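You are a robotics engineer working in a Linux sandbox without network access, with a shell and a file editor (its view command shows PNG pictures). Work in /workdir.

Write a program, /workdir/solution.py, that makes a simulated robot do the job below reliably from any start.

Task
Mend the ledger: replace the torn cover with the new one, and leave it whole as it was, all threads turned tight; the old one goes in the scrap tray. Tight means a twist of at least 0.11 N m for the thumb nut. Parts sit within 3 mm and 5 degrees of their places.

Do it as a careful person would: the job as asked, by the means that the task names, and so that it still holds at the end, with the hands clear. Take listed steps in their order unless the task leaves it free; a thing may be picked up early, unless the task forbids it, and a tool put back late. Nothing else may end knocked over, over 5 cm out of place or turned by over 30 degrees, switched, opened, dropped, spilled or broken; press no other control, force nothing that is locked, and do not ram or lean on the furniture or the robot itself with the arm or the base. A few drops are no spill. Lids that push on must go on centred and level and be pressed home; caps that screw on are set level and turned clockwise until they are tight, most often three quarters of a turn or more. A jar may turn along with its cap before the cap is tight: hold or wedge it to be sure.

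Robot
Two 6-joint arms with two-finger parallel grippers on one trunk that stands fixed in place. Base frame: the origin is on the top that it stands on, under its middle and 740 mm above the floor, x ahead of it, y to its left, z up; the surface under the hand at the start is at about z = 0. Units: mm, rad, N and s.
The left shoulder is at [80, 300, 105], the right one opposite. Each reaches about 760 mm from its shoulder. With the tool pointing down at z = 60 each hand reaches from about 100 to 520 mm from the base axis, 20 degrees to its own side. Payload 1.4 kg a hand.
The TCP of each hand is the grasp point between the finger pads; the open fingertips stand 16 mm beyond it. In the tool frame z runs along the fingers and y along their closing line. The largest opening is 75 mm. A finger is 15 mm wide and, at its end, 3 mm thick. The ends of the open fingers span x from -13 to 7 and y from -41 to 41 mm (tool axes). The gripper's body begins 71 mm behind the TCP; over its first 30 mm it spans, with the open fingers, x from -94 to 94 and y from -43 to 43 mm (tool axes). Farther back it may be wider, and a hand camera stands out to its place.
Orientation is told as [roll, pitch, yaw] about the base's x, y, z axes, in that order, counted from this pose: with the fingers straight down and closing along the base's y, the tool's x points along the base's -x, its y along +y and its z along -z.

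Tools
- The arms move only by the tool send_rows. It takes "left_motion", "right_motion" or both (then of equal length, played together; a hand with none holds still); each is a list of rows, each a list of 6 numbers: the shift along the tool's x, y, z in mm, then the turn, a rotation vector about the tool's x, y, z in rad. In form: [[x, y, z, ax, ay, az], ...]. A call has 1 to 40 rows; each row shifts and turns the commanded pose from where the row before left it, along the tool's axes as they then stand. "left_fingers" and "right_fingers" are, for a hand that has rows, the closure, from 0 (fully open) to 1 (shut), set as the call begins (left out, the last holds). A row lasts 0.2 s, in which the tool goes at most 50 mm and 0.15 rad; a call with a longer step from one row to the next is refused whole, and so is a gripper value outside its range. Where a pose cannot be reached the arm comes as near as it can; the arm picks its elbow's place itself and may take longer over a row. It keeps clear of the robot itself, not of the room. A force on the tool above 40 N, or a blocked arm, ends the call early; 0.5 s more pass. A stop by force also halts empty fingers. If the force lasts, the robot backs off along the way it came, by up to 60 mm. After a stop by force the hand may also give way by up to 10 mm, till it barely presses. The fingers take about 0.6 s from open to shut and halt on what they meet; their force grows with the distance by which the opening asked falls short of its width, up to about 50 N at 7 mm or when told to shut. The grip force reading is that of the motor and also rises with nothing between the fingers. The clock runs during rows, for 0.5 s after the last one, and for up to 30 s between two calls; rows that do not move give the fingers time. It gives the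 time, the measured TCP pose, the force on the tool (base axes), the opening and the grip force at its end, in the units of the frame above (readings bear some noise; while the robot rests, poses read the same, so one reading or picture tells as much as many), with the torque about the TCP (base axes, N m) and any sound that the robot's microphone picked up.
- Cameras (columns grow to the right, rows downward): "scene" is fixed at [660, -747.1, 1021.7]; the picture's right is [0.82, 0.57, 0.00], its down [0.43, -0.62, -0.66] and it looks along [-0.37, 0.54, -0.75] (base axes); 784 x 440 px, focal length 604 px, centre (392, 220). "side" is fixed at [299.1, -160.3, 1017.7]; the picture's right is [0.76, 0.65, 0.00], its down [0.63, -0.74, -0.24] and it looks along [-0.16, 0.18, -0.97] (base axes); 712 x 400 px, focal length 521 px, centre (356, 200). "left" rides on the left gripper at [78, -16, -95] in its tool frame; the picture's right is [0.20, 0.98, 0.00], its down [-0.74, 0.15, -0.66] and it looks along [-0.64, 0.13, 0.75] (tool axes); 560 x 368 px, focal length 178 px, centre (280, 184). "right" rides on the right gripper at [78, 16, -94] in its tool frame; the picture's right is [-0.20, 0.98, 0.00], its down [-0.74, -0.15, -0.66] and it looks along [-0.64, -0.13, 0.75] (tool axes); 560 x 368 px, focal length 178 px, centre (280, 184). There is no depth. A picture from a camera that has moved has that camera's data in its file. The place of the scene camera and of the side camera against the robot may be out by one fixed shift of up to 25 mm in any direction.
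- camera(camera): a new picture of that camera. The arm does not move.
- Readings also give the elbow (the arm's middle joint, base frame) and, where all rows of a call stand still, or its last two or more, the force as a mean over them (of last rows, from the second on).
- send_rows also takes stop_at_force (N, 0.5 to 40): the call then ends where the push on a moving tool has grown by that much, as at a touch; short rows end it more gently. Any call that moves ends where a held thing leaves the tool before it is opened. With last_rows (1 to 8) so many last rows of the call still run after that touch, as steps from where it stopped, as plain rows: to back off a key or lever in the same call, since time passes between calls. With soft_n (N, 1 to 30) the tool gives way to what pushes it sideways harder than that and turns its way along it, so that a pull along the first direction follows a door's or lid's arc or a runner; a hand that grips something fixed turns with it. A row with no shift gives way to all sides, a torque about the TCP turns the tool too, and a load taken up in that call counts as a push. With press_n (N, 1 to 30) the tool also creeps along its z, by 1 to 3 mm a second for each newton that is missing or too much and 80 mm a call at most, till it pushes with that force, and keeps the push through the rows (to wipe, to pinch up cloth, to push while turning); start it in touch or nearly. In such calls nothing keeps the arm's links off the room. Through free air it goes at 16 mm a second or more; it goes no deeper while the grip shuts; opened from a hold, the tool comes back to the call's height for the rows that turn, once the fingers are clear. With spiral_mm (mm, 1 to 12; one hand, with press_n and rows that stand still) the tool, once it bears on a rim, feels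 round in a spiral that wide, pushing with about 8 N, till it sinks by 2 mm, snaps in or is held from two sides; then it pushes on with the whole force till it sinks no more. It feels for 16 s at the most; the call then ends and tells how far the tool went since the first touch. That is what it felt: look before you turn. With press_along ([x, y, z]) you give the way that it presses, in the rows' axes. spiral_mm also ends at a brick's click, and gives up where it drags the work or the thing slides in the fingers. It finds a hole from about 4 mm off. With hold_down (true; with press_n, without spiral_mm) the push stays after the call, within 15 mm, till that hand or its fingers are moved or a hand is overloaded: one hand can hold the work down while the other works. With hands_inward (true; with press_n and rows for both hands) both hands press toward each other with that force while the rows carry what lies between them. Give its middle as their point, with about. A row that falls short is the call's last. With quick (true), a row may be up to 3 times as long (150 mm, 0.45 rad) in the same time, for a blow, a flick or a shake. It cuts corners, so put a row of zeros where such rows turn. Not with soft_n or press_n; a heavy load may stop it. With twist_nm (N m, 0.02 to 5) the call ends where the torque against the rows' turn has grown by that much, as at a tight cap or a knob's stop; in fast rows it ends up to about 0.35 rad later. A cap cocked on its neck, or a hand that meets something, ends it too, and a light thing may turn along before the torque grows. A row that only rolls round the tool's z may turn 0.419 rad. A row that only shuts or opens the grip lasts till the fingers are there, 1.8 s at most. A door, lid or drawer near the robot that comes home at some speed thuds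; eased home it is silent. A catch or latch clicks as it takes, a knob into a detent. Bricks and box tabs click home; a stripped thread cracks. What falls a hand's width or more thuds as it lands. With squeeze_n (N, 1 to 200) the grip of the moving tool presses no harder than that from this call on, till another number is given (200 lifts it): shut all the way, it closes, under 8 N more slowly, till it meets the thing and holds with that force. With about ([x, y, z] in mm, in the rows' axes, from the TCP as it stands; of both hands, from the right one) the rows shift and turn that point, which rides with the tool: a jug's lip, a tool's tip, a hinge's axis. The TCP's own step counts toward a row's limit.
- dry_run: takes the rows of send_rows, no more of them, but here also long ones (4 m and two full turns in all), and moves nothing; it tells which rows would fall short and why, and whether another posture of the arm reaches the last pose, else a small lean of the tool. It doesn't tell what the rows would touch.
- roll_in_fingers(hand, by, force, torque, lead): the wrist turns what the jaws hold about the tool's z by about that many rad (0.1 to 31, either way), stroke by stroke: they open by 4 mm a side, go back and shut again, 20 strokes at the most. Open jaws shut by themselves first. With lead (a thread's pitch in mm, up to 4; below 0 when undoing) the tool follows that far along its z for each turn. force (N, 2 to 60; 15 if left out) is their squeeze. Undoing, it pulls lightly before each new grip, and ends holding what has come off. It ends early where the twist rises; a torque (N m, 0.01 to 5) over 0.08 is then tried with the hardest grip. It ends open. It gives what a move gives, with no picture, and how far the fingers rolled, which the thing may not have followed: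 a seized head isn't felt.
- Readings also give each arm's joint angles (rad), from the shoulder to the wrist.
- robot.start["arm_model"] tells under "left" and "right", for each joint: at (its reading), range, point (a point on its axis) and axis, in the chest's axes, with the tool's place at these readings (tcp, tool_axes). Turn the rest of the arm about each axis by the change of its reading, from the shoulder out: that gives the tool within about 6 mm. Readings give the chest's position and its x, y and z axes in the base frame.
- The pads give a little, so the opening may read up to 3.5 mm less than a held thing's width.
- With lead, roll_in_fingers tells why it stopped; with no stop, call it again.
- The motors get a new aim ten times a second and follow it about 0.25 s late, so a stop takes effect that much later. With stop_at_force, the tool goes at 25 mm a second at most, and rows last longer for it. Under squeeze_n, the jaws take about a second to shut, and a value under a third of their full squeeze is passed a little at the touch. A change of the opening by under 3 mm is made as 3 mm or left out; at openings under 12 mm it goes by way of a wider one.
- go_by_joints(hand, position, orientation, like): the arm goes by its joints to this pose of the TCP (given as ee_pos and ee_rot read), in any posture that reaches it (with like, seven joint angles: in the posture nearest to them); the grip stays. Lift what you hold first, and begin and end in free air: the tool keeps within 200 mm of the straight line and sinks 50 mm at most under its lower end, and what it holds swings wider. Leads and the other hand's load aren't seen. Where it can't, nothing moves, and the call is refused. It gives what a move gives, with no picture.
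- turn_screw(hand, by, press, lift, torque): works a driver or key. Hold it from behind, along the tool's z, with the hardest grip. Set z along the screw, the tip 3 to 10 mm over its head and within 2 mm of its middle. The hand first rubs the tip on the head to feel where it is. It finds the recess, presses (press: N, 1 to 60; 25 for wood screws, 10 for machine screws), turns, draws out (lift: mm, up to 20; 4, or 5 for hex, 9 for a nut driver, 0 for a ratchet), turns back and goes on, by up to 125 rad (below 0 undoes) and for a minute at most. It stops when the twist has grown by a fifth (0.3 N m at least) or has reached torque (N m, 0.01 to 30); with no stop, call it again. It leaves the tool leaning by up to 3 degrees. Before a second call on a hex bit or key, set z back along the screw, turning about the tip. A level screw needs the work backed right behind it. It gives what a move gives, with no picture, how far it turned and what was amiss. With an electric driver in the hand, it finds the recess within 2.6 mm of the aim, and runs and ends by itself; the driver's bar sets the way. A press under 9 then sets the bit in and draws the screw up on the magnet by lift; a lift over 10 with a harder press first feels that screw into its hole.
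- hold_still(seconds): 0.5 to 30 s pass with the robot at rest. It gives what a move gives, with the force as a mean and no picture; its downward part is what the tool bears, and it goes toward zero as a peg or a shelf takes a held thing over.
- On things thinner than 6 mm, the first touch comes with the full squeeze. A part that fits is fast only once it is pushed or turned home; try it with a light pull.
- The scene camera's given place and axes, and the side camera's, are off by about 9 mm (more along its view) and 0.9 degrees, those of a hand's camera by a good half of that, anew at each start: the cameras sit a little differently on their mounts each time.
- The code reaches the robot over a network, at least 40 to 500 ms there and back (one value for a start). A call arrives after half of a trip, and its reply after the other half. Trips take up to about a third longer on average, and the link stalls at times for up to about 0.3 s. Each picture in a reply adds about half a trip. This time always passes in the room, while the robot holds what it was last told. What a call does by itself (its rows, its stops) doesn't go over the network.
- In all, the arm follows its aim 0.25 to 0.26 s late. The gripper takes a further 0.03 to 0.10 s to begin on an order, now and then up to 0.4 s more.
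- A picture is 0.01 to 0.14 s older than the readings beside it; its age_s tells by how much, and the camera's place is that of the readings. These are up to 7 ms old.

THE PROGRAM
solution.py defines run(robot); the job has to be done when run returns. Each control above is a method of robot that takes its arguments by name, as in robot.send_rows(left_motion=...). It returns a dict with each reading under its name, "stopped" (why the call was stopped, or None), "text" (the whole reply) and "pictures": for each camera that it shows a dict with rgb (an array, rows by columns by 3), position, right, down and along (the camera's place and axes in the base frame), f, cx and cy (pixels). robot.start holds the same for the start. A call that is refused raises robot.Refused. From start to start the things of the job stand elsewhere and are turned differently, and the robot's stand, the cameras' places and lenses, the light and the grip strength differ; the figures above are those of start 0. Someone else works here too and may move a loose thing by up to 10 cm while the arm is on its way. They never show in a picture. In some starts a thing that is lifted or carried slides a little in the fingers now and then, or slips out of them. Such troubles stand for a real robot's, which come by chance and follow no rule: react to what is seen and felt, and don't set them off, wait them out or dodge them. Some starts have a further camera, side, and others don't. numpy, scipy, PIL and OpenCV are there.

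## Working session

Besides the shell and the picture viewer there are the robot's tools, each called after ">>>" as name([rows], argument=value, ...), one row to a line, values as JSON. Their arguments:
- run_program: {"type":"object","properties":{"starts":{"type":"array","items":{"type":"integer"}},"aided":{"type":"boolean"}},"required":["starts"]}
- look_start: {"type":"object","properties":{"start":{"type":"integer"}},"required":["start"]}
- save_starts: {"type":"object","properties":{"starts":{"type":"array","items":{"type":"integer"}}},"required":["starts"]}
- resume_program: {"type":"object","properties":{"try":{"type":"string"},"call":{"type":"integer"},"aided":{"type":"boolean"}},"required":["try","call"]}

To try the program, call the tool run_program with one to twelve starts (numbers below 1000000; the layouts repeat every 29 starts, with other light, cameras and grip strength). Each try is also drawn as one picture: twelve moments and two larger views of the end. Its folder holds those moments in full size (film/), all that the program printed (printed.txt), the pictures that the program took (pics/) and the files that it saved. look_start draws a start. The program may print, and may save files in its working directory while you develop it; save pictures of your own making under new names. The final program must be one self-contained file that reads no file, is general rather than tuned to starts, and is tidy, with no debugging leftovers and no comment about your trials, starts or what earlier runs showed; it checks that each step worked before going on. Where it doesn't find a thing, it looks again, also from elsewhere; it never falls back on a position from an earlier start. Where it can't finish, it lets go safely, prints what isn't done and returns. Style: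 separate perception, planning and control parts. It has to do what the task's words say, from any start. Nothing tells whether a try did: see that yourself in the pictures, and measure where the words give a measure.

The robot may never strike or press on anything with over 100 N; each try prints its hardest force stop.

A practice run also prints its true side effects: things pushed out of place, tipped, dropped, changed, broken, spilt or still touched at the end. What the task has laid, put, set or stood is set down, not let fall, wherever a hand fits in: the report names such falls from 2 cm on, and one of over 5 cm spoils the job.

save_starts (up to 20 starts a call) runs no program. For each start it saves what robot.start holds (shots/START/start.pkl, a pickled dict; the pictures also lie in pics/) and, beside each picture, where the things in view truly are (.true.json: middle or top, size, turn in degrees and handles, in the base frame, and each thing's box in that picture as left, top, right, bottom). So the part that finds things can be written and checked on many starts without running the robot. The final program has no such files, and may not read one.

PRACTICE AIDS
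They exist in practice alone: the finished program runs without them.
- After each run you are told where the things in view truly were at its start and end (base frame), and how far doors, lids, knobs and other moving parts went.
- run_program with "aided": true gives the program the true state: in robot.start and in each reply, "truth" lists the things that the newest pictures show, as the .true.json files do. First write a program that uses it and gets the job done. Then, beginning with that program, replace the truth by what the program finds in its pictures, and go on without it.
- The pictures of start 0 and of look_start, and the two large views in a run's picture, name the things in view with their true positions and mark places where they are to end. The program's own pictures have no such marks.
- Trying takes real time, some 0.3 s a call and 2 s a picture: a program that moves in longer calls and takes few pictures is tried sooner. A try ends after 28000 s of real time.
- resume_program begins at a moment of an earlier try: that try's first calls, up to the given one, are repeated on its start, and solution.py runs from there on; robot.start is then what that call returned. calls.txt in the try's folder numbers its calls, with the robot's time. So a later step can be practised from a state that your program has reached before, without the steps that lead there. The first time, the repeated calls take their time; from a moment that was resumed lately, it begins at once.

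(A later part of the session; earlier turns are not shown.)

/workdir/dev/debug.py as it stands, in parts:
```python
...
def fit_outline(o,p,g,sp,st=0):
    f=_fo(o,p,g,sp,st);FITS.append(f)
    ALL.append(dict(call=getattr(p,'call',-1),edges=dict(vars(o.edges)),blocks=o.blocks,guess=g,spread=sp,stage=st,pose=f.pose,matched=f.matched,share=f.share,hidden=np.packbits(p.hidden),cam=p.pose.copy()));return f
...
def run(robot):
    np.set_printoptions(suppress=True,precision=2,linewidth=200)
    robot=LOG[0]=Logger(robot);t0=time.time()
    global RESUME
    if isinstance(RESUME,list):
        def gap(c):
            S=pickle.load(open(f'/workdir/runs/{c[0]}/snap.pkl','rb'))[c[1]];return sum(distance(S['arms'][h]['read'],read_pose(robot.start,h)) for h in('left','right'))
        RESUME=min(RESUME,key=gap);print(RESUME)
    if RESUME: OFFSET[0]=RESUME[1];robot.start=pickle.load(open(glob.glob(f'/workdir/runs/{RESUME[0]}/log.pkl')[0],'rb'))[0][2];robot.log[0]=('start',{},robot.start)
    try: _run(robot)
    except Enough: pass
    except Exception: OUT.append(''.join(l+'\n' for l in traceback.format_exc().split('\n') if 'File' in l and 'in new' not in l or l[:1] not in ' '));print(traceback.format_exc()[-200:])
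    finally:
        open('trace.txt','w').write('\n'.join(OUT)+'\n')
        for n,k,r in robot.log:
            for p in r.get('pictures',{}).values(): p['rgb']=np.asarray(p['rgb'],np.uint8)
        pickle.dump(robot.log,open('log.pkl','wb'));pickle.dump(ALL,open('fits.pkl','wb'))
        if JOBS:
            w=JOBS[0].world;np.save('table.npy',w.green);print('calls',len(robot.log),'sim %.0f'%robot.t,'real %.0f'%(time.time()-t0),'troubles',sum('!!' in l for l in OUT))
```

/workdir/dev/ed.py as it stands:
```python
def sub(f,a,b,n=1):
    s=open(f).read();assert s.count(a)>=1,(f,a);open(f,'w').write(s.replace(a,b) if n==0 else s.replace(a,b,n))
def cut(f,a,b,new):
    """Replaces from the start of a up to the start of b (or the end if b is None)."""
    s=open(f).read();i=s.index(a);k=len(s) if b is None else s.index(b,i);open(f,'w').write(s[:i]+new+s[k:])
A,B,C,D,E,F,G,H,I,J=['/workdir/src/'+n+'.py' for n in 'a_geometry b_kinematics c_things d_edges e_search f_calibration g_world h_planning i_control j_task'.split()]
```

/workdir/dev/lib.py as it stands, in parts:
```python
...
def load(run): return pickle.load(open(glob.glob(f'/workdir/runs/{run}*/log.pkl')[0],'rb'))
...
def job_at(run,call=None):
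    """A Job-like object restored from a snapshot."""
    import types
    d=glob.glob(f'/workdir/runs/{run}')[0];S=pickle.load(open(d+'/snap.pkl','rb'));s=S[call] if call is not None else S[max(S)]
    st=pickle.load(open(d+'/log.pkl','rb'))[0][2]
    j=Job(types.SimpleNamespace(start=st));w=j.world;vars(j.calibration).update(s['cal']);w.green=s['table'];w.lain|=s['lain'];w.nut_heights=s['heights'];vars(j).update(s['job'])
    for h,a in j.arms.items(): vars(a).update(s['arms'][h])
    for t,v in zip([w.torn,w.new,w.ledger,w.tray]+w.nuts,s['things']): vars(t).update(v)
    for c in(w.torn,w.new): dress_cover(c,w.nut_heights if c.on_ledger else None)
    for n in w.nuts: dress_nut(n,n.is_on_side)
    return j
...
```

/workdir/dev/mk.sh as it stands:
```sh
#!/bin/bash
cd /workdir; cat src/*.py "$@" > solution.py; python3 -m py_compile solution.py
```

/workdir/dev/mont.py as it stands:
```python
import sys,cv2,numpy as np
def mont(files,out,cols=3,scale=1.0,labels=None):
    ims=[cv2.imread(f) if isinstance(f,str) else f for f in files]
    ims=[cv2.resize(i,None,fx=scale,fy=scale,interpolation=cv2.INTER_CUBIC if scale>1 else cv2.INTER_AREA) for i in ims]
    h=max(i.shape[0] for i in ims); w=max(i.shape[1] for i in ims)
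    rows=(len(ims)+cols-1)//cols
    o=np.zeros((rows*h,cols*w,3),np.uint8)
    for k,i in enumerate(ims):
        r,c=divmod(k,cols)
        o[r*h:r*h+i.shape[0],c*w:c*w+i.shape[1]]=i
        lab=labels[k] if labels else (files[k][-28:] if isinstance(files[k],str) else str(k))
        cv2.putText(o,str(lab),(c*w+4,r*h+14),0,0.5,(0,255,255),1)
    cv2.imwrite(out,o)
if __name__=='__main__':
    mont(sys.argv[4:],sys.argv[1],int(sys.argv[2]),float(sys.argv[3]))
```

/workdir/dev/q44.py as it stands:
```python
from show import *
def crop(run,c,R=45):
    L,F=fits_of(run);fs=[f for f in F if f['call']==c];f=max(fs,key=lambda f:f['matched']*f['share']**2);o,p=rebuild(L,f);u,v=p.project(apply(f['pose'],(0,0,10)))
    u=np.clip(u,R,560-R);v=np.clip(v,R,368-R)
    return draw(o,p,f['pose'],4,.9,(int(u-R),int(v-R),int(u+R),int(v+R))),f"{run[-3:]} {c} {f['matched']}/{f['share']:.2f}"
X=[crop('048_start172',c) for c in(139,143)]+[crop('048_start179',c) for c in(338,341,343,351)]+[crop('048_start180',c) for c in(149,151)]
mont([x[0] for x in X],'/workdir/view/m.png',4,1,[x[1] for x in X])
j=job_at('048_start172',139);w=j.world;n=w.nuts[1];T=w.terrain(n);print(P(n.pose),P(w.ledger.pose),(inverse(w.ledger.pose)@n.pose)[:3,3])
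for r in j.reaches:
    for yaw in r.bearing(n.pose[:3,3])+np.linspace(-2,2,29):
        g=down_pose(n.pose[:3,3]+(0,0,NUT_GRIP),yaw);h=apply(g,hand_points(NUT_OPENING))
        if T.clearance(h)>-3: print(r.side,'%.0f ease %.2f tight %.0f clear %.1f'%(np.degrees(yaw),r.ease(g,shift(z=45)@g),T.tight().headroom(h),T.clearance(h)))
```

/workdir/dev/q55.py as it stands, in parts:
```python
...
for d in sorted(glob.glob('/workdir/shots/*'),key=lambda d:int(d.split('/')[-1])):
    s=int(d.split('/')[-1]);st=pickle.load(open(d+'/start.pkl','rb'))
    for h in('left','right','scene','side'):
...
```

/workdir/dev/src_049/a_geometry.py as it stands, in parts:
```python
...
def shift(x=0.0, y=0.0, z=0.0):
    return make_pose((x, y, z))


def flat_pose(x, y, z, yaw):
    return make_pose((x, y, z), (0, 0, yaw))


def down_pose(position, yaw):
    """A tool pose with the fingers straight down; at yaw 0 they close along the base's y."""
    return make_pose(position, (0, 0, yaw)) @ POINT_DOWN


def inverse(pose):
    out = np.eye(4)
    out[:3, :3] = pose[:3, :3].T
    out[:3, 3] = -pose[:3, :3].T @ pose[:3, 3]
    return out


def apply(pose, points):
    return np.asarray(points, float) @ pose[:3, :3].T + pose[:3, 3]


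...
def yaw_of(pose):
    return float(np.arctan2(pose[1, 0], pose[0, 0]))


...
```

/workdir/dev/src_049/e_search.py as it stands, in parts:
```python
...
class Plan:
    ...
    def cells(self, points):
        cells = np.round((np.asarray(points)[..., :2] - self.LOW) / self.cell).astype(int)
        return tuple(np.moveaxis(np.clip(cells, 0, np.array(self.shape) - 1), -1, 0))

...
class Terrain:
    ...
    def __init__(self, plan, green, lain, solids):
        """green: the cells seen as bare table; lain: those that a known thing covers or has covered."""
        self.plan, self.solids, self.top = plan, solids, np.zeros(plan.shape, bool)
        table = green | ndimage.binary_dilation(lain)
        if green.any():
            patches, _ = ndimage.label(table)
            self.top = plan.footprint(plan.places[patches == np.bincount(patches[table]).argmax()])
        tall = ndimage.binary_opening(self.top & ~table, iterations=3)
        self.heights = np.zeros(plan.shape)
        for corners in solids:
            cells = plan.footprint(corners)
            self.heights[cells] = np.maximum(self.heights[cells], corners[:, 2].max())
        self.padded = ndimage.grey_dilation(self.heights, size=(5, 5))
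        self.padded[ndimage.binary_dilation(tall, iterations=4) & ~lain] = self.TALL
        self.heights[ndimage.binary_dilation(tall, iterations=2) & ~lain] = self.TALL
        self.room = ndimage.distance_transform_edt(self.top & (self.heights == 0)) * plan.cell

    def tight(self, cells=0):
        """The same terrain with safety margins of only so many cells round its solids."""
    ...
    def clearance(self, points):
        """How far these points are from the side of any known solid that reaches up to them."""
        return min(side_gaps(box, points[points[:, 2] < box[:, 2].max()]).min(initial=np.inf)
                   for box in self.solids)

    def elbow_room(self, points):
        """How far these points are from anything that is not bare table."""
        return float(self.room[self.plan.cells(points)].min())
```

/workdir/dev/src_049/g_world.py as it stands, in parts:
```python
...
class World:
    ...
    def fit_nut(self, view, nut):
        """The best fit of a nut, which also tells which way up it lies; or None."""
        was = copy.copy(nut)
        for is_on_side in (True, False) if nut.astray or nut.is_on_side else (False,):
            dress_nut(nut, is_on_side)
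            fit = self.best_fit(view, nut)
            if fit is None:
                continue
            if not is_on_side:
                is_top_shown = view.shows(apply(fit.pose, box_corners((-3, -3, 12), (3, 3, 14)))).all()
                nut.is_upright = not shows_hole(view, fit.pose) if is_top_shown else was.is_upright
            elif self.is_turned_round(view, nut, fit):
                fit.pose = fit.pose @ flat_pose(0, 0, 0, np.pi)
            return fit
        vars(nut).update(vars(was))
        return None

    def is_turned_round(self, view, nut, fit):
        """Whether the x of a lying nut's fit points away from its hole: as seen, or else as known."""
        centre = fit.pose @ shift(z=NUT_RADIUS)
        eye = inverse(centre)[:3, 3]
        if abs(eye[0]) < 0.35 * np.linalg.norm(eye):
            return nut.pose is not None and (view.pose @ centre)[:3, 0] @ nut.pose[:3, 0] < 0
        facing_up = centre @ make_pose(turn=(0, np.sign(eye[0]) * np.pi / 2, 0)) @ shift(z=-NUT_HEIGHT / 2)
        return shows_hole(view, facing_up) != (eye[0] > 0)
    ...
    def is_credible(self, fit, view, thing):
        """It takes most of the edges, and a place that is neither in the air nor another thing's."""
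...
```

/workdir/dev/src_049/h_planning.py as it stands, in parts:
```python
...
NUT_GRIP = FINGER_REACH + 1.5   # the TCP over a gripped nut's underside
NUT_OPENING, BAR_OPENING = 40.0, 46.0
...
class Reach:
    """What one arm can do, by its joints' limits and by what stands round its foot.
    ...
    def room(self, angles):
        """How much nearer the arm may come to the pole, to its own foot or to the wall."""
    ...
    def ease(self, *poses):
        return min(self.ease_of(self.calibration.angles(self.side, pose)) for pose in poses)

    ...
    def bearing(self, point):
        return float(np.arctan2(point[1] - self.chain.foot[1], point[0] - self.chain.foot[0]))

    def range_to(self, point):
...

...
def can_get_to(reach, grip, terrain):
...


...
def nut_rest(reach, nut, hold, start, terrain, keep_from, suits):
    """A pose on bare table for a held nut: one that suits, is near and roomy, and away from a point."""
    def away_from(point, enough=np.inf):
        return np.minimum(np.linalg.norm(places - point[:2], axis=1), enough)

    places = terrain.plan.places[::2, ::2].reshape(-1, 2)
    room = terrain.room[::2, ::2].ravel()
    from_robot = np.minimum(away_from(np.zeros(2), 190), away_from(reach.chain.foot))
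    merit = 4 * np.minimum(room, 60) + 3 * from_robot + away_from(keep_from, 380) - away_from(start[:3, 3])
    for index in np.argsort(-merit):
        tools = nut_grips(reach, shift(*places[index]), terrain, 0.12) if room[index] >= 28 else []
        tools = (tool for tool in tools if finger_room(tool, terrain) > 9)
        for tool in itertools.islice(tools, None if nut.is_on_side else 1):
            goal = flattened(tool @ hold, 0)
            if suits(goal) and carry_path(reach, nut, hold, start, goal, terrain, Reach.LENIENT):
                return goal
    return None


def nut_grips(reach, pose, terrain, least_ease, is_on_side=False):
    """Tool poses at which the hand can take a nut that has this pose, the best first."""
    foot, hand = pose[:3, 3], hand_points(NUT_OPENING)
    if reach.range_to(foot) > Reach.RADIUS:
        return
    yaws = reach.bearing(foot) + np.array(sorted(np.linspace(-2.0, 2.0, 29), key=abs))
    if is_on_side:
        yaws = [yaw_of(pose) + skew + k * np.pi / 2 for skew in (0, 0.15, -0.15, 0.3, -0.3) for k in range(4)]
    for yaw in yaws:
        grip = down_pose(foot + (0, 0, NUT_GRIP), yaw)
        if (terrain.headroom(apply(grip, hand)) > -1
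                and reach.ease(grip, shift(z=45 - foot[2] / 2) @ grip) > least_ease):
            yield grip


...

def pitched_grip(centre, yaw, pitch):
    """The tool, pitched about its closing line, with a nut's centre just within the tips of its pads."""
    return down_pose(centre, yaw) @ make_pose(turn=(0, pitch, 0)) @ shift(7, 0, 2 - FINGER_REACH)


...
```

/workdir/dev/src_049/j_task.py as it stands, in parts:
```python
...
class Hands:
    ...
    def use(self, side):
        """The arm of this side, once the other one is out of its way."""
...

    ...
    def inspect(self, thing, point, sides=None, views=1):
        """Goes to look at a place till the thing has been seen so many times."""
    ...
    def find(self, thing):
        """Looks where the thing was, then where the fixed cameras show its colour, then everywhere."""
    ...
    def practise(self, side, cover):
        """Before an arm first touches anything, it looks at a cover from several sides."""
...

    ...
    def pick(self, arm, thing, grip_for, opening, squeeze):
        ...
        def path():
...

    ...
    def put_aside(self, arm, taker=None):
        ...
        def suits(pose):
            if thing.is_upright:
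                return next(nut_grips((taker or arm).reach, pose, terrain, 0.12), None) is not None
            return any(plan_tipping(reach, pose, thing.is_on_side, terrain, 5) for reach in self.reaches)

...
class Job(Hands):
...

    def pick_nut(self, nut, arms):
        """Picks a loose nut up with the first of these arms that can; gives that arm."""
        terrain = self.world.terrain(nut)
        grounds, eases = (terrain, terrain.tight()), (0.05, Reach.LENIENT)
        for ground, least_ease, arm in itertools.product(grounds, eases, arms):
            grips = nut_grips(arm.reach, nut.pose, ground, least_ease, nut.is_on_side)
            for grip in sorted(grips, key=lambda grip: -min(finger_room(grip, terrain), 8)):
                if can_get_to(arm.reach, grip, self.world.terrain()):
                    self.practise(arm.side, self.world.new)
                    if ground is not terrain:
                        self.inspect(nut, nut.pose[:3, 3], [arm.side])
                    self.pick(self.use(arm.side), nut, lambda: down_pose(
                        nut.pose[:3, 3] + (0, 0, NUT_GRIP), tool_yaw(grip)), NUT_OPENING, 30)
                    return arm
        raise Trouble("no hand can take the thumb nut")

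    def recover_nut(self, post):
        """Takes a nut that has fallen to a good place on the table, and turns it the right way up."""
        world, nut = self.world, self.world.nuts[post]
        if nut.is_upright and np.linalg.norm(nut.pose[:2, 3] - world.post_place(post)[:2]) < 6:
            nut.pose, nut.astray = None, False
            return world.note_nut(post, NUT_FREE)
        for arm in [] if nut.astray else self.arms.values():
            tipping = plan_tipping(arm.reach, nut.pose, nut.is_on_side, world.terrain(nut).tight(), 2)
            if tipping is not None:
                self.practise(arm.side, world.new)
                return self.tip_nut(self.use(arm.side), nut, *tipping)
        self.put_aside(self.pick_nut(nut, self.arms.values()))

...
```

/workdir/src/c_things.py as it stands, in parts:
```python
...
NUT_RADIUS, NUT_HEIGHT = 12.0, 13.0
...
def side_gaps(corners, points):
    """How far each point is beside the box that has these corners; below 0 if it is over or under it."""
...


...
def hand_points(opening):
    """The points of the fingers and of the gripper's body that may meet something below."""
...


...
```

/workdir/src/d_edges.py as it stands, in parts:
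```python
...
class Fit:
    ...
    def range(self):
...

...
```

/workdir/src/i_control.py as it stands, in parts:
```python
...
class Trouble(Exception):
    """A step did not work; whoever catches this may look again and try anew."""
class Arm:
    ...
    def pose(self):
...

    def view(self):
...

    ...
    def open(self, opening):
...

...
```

```bash
cd /workdir/dev && python q44.py 2>&1 | tail -20; for r in 179 180; do echo == $r; grep -n -A60 "INJECT thumb" ../runs/048_start$r/trace.txt | grep -E "!!|sight . thumb|INJECT" | cut -c1-190 | head -22; done
```

```text
(270.5 -3.9 0.0 y-7.7) (187.2 -109.5 0.0 y117.2) [  55.85 -122.31    0.  ]
left 18 ease 0.32 tight -28 clear -2.3
left 27 ease 0.33 tight -28 clear 1.5
left 35 ease 0.34 tight -38 clear -1.2
right 22 ease 0.35 tight -28 clear -0.7
right 30 ease 0.35 tight -38 clear 0.4
right 38 ease 0.35 tight -38 clear -2.5
== 179
292:331 INJECT thumb nut 47 50
294-334 !! trouble the thumb nut slipped from the left hand
299-338 sight l thumb nut True  (188.1 5.5 22.0 y0.1 t0.0) 16/0.67 14/0.58 15/0.62 11/0.46 15/0.62 13/0.54 15/0.58 13/0.54 12/0.46 11/0.46 12/0.46 12/0.50 11/0.42 17/0.74 20/0.87 24/1.00 <39
303-338 !! trouble no hand can take the thumb nut
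308-341 sight l thumb nut True  (183.7 9.5 39.0 y0.1 t0.0) 13/0.54 16/0.62 14/0.58 18/0.69 15/0.58 13/0.54 15/0.58 12/0.46 11/0.46 14/0.54 15/0.58 10/0.38 11/0.42 20/0.91 <398 33 0 y121 t0> 
314-343 sight l thumb nut False   18/0.75 17/0.71 12/0.50 10/0.42 15/0.62 11/0.46 15/0.62 19/0.79 17/0.71 
315-343 !! trouble the thumb nut is not where it was
320-346 sight l thumb nut True  (183.5 9.4 39.0 y0.1 t0.0) 13/0.54 13/0.54 13/0.54 15/0.62 15/0.58 14/0.58 13/0.50 13/0.54 12/0.50 11/0.46 15/0.58 11/0.42 14/0.58 20/0.91 <398 33 0 y121 t0> 
326-348 sight l thumb nut True  (179.6 8.4 39.0 y0.1 t0.1) 16/0.67 15/0.62 11/0.48 10/0.42 16/0.62 13/0.54 15/0.62 20/0.83 20/0.83 <398 33 0 y121 t0> <191 10 39 y-61 t26>
327-351 sight l thumb nut False   13/0.59 13/0.59 7/0.41 7/0.64 13/0.54 15/0.62 11/0.46 16/0.70 15/0.65 
328-351 !! trouble the thumb nut is not where it was
333-355 sight l thumb nut True  (183.3 9.6 39.0 y0.1 t0.0) 16/0.62 14/0.54 15/0.62 14/0.58 14/0.58 11/0.46 13/0.54 12/0.50 11/0.46 11/0.46 12/0.46 11/0.42 12/0.46 19/0.86 <398 33 0 y121 t0> 
339-357 sight l thumb nut False   17/0.71 16/0.67 11/0.52 12/0.50 14/0.58 13/0.54 11/0.46 19/0.79 19/0.79 
340-357 !! trouble the thumb nut is not where it was
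345-360 sight l thumb nut True  (183.5 9.4 39.0 y0.1 t0.0) 16/0.62 16/0.67 13/0.54 17/0.71 18/0.69 15/0.62 16/0.62 9/0.35 9/0.38 11/0.42 12/0.46 12/0.46 13/0.50 20/0.91 <398 33 0 y121 t0> <1
351-362 sight l thumb nut False   17/0.71 16/0.67 7/0.32 14/0.58 10/0.42 11/0.46 13/0.54 18/0.75 18/0.75 
352-362 !! trouble the thumb nut is not where it was
== 180
70: 73 INJECT thumb nut 5 29
72- 75 !! trouble the thumb nut slipped from the left hand
77- 79 sight l thumb nut True  (147.1 130.2 39.0 y37.1 t0.0) 10/0.42 14/0.54 15/0.58 12/0.46 15/0.58 12/0.50 10/0.42 19/0.95 <283 146 39 y98 t0> <160 130 39 y-142 t0>
83- 81 sight l thumb nut True  (146.6 129.8 39.0 y37.1 t0.0) 17/0.65 10/0.42 15/0.62 9/0.43 12/0.46 12/0.50 12/0.46 24/1.00 <283 146 39 y98 t0> <160 130 39 y-142 t0>
84- 83 sight l thumb nut True  (146.9 129.6 39.0 y37.1 t0.0) 19/0.73 6/0.32 15/0.62 9/0.36 12/0.50 12/0.50 14/0.58 22/0.96 <283 146 39 y98 t0> <160 130 39 y-142 t0>
96- 98 sight l thumb nut True  (381.4 129.3 0.0 y-28.1 t0.0) 24/1.00 <283 146 39 y98 t0> <395 129 0 y178 t0>
135:144 INJECT thumb nut 3 22
137-146 !! trouble the thumb nut slipped from the left hand
142-149 sight l thumb nut True  (259.9 158.6 39.0 y71.4 t0.0) 11/0.46 12/0.50 14/0.54 12/0.46 13/0.54 14/0.58 11/0.42 17/0.71 16/0.67 8/0.33 9/0.36 15/0.62 17/0.65 22/1.00 <274 156 38 y-121 
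148-151 sight l thumb nut False   11/0.50 10/0.56 14/0.58 11/0.46 9/0.38 9/0.38 4/0.21 17/0.71 16/0.73 
149-151 !! trouble the thumb nut is not where it was
154-154 sight l thumb nut True  (260.2 158.5 39.0 y71.4 t0.0) 11/0.46 12/0.50 14/0.54 11/0.46 11/0.46 12/0.50 12/0.46 14/0.58 14/0.58 8/0.31 11/0.46 15/0.62 19/0.73 23/1.00 <274 156 38 y-121
160-156 sight l thumb nut False   11/0.52 8/0.42 10/0.42 10/0.45 9/0.38 9/0.35 6/0.30 16/0.67 17/0.71 
161-156 !! trouble the thumb nut is not where it was
166-159 sight l thumb nut True  (260.5 158.4 39.0 y71.4 t0.0) 10/0.42 12/0.50 13/0.50 13/0.54 12/0.50 11/0.46 12/0.48 13/0.54 13/0.54 10/0.38 11/0.42 14/0.58 14/0.54 24/1.00 <274 156 38 y-12
172-161 sight l thumb nut False   10/0.48 10/0.50 12/0.50 9/0.41 9/0.38 9/0.35 10/0.48 17/0.71 18/0.75 
173-161 !! trouble the thumb nut is not where it was
178-164 sight l thumb nut True  (260.2 158.8 39.0 y71.4 t0.0) 11/0.46 12/0.46 15/0.58 11/0.46 13/0.54 13/0.54 13/0.54 14/0.58 14/0.58 8/0.31 10/0.38 10/0.42 17/0.65 24/1.00 <274 156 38 y-121
184-166 sight l thumb nut False   10/0.53 11/0.52 14/0.58 12/0.55 9/0.38 9/0.35 8/0.42 19/0.79 17/0.71 
185-166 !! trouble the thumb nut is not where it was
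190-169 sight l thumb nut True  (260.5 158.4 39.0 y71.4 t0.0) 10/0.42 12/0.50 14/0.54 13/0.54 11/0.46 13/0.54 12/0.50 18/0.75 13/0.54 7/0.27 9/0.35 15/0.62 19/0.73 23/1.00 <274 156 38 y-121 
```

View /workdir/view/m.png

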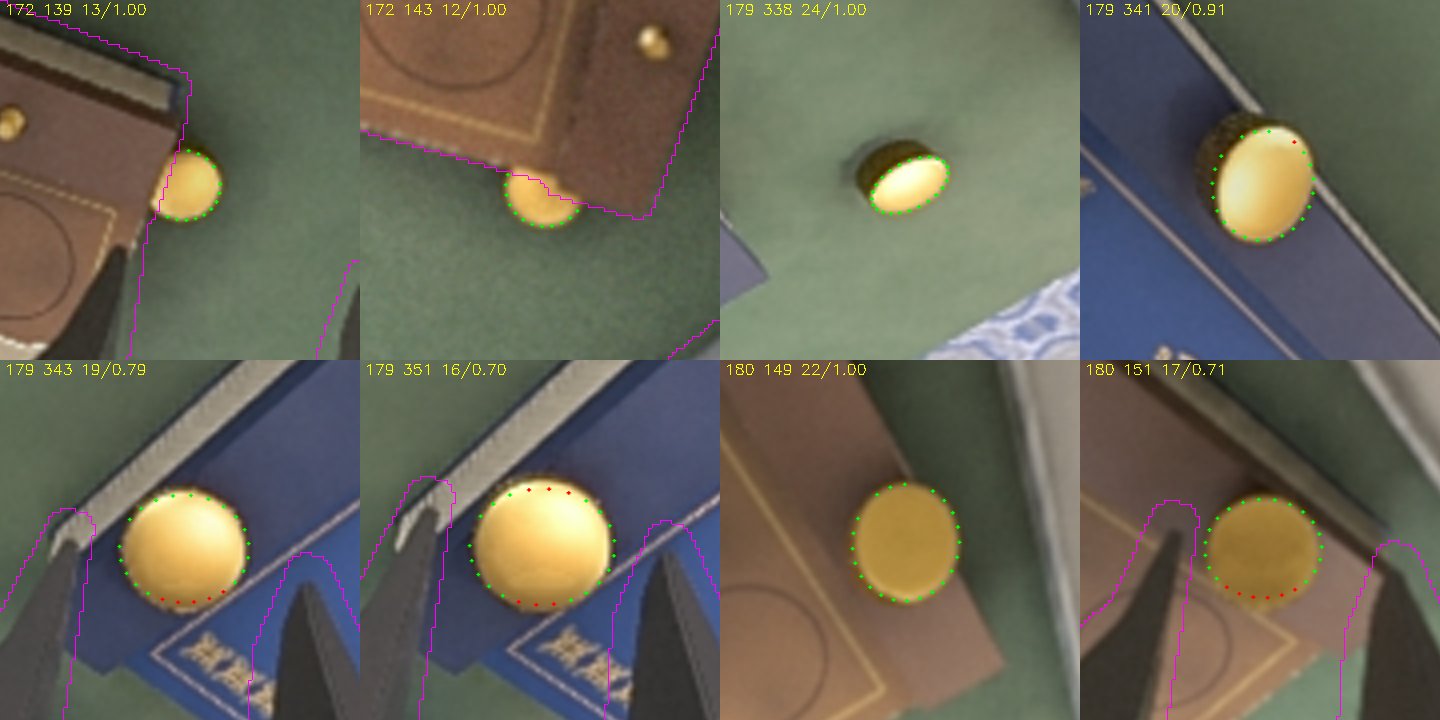

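```bash
cd /workdir && python - <<'E'
import sys;sys.path.insert(0,'dev')
from ed import *
sub(G,'''        vars(nut).update(vars(was))
        return None
''','''        vars(nut).update(vars(was))
        return self.fit_leaning_nut(view, nut) if nut.astray and not nut.is_on_side else None

    def fit_leaning_nut(self, view, nut):
        """A fallen nut may lean on a post. It then counts as level, with its top where that is seen."""
        fit = fit_outline(nut.outline, view, inverse(view.pose) @ nut.pose, (3, 3, 4, 0.3, 0.3, 1e-3), 1)
        top = apply(view.pose @ fit.pose, (0, 0, NUT_HEIGHT))
        fit.pose = inverse(view.pose) @ flat_pose(*top - (0, 0, NUT_HEIGHT), yaw_of(nut.pose))
        return fit if fit.matched > 16 and self.is_credible(fit, view, nut) else None
''')
sub(E,'''        self.room = ndimage.distance_transform_edt(self.top & (self.heights == 0)) * plan.cell
''','''        self.room = ndimage.distance_transform_edt(self.top & (self.heights == 0)) * plan.cell
        self.from_tall = ndimage.distance_transform_edt(self.heights < self.TALL) * plan.cell
''')
cut(E,'''        """How far these points are from the side of any known''','''    def elbow_room''','''        """How far these points are from anything tall, or from a known solid that reaches up to them."""
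        gaps = [side_gaps(box, points[points[:, 2] < box[:, 2].max()]) for box in self.solids]
        return float(np.concatenate(gaps + [self.from_tall[self.plan.cells(points)]]).min())

''')
sub(H,'''        tools = nut_grips(reach, shift(*places[index]), terrain, 0.12) if room[index] >= 28 else []
        tools = (tool for tool in tools if finger_room(tool, terrain) > 9)
''','''        tools = nut_grips(reach, shift(*places[index]), terrain) if room[index] >= 28 else []
''')
cut(H,'''def nut_grips(''','''def pitched_grip''','''def nut_grips(reach, pose, terrain, least_ease=0.12, least_room=13, is_on_side=False, offsets=((0, 0),)):
    """Tool poses at which the hand can take a nut that has this pose, the best first."""
    foot = pose[:3, 3]
    if reach.range_to(foot) > Reach.RADIUS:
        return
    yaws = reach.bearing(foot) + np.array(sorted(np.linspace(-2.0, 2.0, 29), key=abs))
    if is_on_side:
        yaws = [yaw_of(pose) + skew + k * np.pi / 2 for skew in (0, 0.15, -0.15, 0.3, -0.3) for k in range(4)]
    for offset, yaw in itertools.product(offsets, yaws):
        grip = down_pose(foot + (0, 0, NUT_GRIP), yaw) @ shift(*offset)
        if (finger_room(grip, terrain) > least_room
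                and reach.ease(grip, shift(z=45 - foot[2] / 2) @ grip) > least_ease):
            yield grip


def finger_room(tool, terrain):
    """How far the fingers round a nut are from the side of anything, even if the arm droops."""
    hand = hand_points(NUT_OPENING)
    hand[hand[:, 2] < 0, 2] += 4
    return terrain.clearance(apply(tool, np.vstack([hand, hand * (0, 1, 1)])))


def plan_nut_pick(reaches, nut, terrain):
    """The first of these arms that can take the nut, and its grip; off the middle if room is short."""
    choices = ((8, [(0, 0)]), (0.5, [(0, 0), (-4, 0), (0, 5), (0, -5), (-3, 4), (-3, -4)]))
    for (least_room, offsets), least_ease, reach in itertools.product(choices, (0.05, Reach.LENIENT), reaches):
        grips = nut_grips(reach, nut.pose, terrain, least_ease, least_room, nut.is_on_side, offsets)
        for grip in sorted(grips, key=lambda grip: -min(finger_room(grip, terrain), 1.5 * least_room + 4)):
            if can_get_to(reach, grip, terrain):
                return reach.side, grip
    return None, None


''')
sub(J,'''next(nut_grips((taker or arm).reach, pose, terrain, 0.12), None)''','''next(nut_grips((taker or arm).reach, pose, terrain), None)''')
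cut(J,'''    def pick_nut(self, nut, arms):''','''    def recover_nut''','''    def pick_nut(self, nut, arms):
        """Picks a loose nut up with the first of these arms that can; gives that arm."""
        terrain = self.world.terrain(nut)
        side, grip = plan_nut_pick([arm.reach for arm in arms], nut, terrain)
        if grip is None:
            raise Trouble("no hand can take the thumb nut")
        from_nut = shift(*-nut.pose[:3, 3]) @ grip
        self.practise(side, self.world.new)
        if finger_room(grip, terrain) < 8:
            self.inspect(nut, nut.pose[:3, 3], [side])
        self.pick(self.use(side), nut, lambda: shift(*nut.pose[:3, 3]) @ from_nut, NUT_OPENING, 30)
        return self.arms[side]

''')
E
awk 'length>110' src/*.py; cat dev/plan_nuts.py; cat > dev/res.py <<'E'
RESUME=[('048_start172',137),('048_start179',336),('048_start180',147)]
STOP[0]=lambda job,st: st[0].__name__ not in('recover_nut',)
E
dev/mk.sh dev/debug.py dev/res.py
```

```text
    for (least_room, offsets), least_ease, reach in itertools.product(choices, (0.05, Reach.LENIENT), reaches):
"""Can a hand take a resting nut after random shifts?"""
from plan_moved import *
def can(rs,w,nut):
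    terrain=w.terrain(nut)
    for k,(ground,least) in enumerate(itertools.product((terrain,terrain.tight()),(0.05,Reach.LENIENT))):
        for r in rs:
            for grip in nut_grips(r,nut.pose,ground,least):
                if can_get_to(r,grip,w.terrain()): return '.etT'[k]
    return None
def job(s):
    w,rs,front=setup(s)
    old=w.new.pose;w.terrain();w.new.pose=flattened(w.ledger.pose,27);w.note_on_ledger(w.new)
    rng=np.random.default_rng(s);out=f'{s:2d} ';lain=w.lain.copy()
    st=json.load(open(f'/workdir/shots/{s}/pics/000_scene.true.json'))['things']
    stand=[t for t in st if t['name']=='sorting stand'][0];sb=apply(true_pose(stand),box_corners((-stand['size'][0]/2,-stand['size'][1]/2,0),(stand['size'][0]/2,stand['size'][1]/2,50)))
    for nut in w.nuts:
        home=nut.pose;out+=P(home)+' ';n=0
        for _ in range(400):
            w.lain=lain.copy()
            p=shift(*heading(rng.uniform(0,6.28))*rng.uniform(50,100))@home;u=p[:3,3]
            if not(15<u[0]<front-12 and min(side_gaps(b,u) for b in w.solids(nut)+[sb])>12+16 and min(side_gaps(b,u) for b in w.robot_solids)>12): continue
            nut.pose=p;r=can(rs,w,nut);out+=r or '\n     FAIL'+P(p)+'\n     ';n+=1
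            if n==15: break
        nut.pose=home;out+=' '
    return out
if __name__=='__main__':
    from multiprocessing import Pool
    with Pool(2) as Q:
        for l in Q.imap(job,[int(a) for a in sys.argv[1:]] or range(29)): print(l,flush=True)
```

>>> resume_program(try="048_start172", call=137, aided=true)

```text
start 172: the program ran to its end; ended at 467 s after 26 calls; force stops 0; side effects: none; picture: runs/061_start172/film.png
truly, at the start (base frame, mm): post-bound ledger middle [198.0, -104.0, 23.0], turned 118.0 degrees; new cover middle [253.0, -378.0, 6.0], turned 93.0 degrees; thumb nut middle [227.0, -10.0, 46.0], turned 118.0 degrees; thumb nut middle [103.0, -76.0, 46.0], turned 118.0 degrees; torn cover middle [198.0, -104.0, 33.0], turned 118.0 degrees; scrap top [305.0, 195.0, 4.0], turned 90.0 degrees; scrap tray middle [305.0, 195.0, 14.0], turned 90.0 degrees; pocket volume middle [305.0, -534.0, 62.0], turned 90.0 degrees; pocket volume middle [305.0, -588.0, 62.0], turned 90.0 degrees; sorting stand middle [305.0, -615.0, 19.0], turned 90.0 degrees; pocket volume middle [305.0, -642.0, 62.0], turned -90.0 degrees; pocket volume middle [305.0, -696.0, 62.0], turned 90.0 degrees
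truly, at the end (base frame, mm): post-bound ledger middle [198.0, -105.0, 23.0], turned 118.0 degrees; new cover middle [253.0, -378.0, 6.0], turned 93.0 degrees; thumb nut middle [328.0, 27.0, 7.0], turned 102.0 degrees; thumb nut middle [186.0, 42.0, 7.0], turned 144.0 degrees; torn cover middle [197.0, -105.0, 33.0], turned 118.0 degrees; scrap top [305.0, 195.0, 4.0], turned 90.0 degrees; pocket volume middle [305.0, -534.0, 62.0], turned 90.0 degrees; scrap tray middle [305.0, 195.0, 14.0], turned 90.0 degrees; pocket volume middle [305.0, -588.0, 62.0], turned 90.0 degrees; sorting stand middle [305.0, -615.0, 19.0], turned 90.0 degrees; pocket volume middle [305.0, -642.0, 62.0], turned -90.0 degrees; pocket volume middle [305.0, -696.0, 62.0], turned 90.0 degrees
('048_start172', 137)
Not done: the torn cover is not in the scrap tray; the new cover is not on the ledger; the thumb nuts are not both tight on the new cover
calls 27 sim 467 real 33 troubles 0
```

>>> resume_program(try="048_start179", call=336, aided=true)

```text
start 179: the program ran to its end; ended at 814 s after 2 calls; force stops 0; side effects: none; picture: runs/062_start179/film.png
truly, at the start (base frame, mm): post-bound ledger middle [241.0, -78.0, 23.0], turned 79.0 degrees; new cover middle [336.0, -324.0, 6.0], turned 1.0 degrees; thumb nut middle [322.0, -23.0, 46.0], turned 79.0 degrees; thumb nut middle [185.0, 3.0, 46.0], turned 79.0 degrees; torn cover middle [241.0, -78.0, 33.0], turned 79.0 degrees; scrap top [305.0, 195.0, 4.0], turned 90.0 degrees; scrap tray middle [305.0, 195.0, 14.0], turned 90.0 degrees; pocket volume middle [305.0, -534.0, 62.0], turned 90.0 degrees; pocket volume middle [305.0, -588.0, 62.0], turned 90.0 degrees; sorting stand middle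 [305.0, -615.0, 19.0], turned 90.0 degrees; pocket volume middle [305.0, -642.0, 62.0], turned -90.0 degrees; pocket volume middle [305.0, -696.0, 62.0], turned 90.0 degrees
truly, at the end (base frame, mm): post-bound ledger middle [240.0, -76.0, 23.0], turned 80.0 degrees; new cover middle [240.0, -76.0, 33.0], turned 80.0 degrees; thumb nut middle [398.0, 33.0, 7.0], turned 121.0 degrees; thumb nut middle [191.0, 10.0, 50.0], turned -61.0 degrees; torn cover middle [297.0, 204.0, 10.0], turned 85.0 degrees; scrap top [296.0, 208.0, 4.0], turned 85.0 degrees; pocket volume middle [305.0, -534.0, 62.0], turned 90.0 degrees; scrap tray middle [296.0, 208.0, 14.0], turned 85.0 degrees; pocket volume middle [305.0, -588.0, 62.0], turned 90.0 degrees; sorting stand middle [305.0, -615.0, 19.0], turned 90.0 degrees; pocket volume middle [305.0, -642.0, 62.0], turned -90.0 degrees; pocket volume middle [305.0, -696.0, 62.0], turned 90.0 degrees
('048_start179', 336)
Not done: the thumb nuts are not both tight on the new cover
calls 3 sim 814 real 4 troubles 0
```

>>> resume_program(try="048_start180", call=147, aided=true)

```text
start 180: the program ran to its end; ended at 492 s after 2 calls; force stops 0; side effects: none; picture: runs/063_start180/film.png
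truly, at the start (base frame, mm): post-bound ledger middle [224.0, 65.0, 23.0], turned 99.0 degrees; new cover middle [287.0, -247.0, 6.0], turned 131.0 degrees; thumb nut middle [282.0, 145.0, 46.0], turned 99.0 degrees; thumb nut middle [144.0, 123.0, 46.0], turned 99.0 degrees; torn cover middle [224.0, 65.0, 33.0], turned 99.0 degrees; scrap top [305.0, 295.0, 4.0], turned 90.0 degrees; scrap tray middle [305.0, 295.0, 14.0], turned 90.0 degrees; pocket volume middle [305.0, -434.0, 62.0], turned 90.0 degrees; pocket volume middle [305.0, -488.0, 62.0], turned 90.0 degrees; sorting stand middle [305.0, -515.0, 19.0], turned 90.0 degrees; pocket volume middle [305.0, -542.0, 62.0], turned -90.0 degrees; pocket volume middle [305.0, -596.0, 62.0], turned 90.0 degrees
truly, at the end (base frame, mm): post-bound ledger middle [222.0, 71.0, 23.0], turned 100.0 degrees; new cover middle [287.0, -247.0, 6.0], turned 131.0 degrees; thumb nut middle [274.0, 156.0, 51.0], turned -121.0 degrees; thumb nut middle [395.0, 129.0, 7.0], turned 178.0 degrees; torn cover middle [222.0, 71.0, 33.0], turned 101.0 degrees; scrap top [305.0, 295.0, 4.0], turned 90.0 degrees; pocket volume middle [305.0, -434.0, 62.0], turned 90.0 degrees; pocket volume middle [305.0, -488.0, 62.0], turned 90.0 degrees; scrap tray middle [305.0, 295.0, 14.0], turned 90.0 degrees; pocket volume middle [305.0, -542.0, 62.0], turned -90.0 degrees; sorting stand middle [305.0, -515.0, 19.0], turned 90.0 degrees; pocket volume middle [305.0, -596.0, 62.0], turned 90.0 degrees; teak book case middle [285.0, -760.0, 40.0], turned 90.0 degrees
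('048_start180', 147)
Not done: the torn cover is not in the scrap tray; the new cover is not on the ledger; the thumb nuts are not both tight on the new cover
calls 3 sim 492 real 5 troubles 0
```

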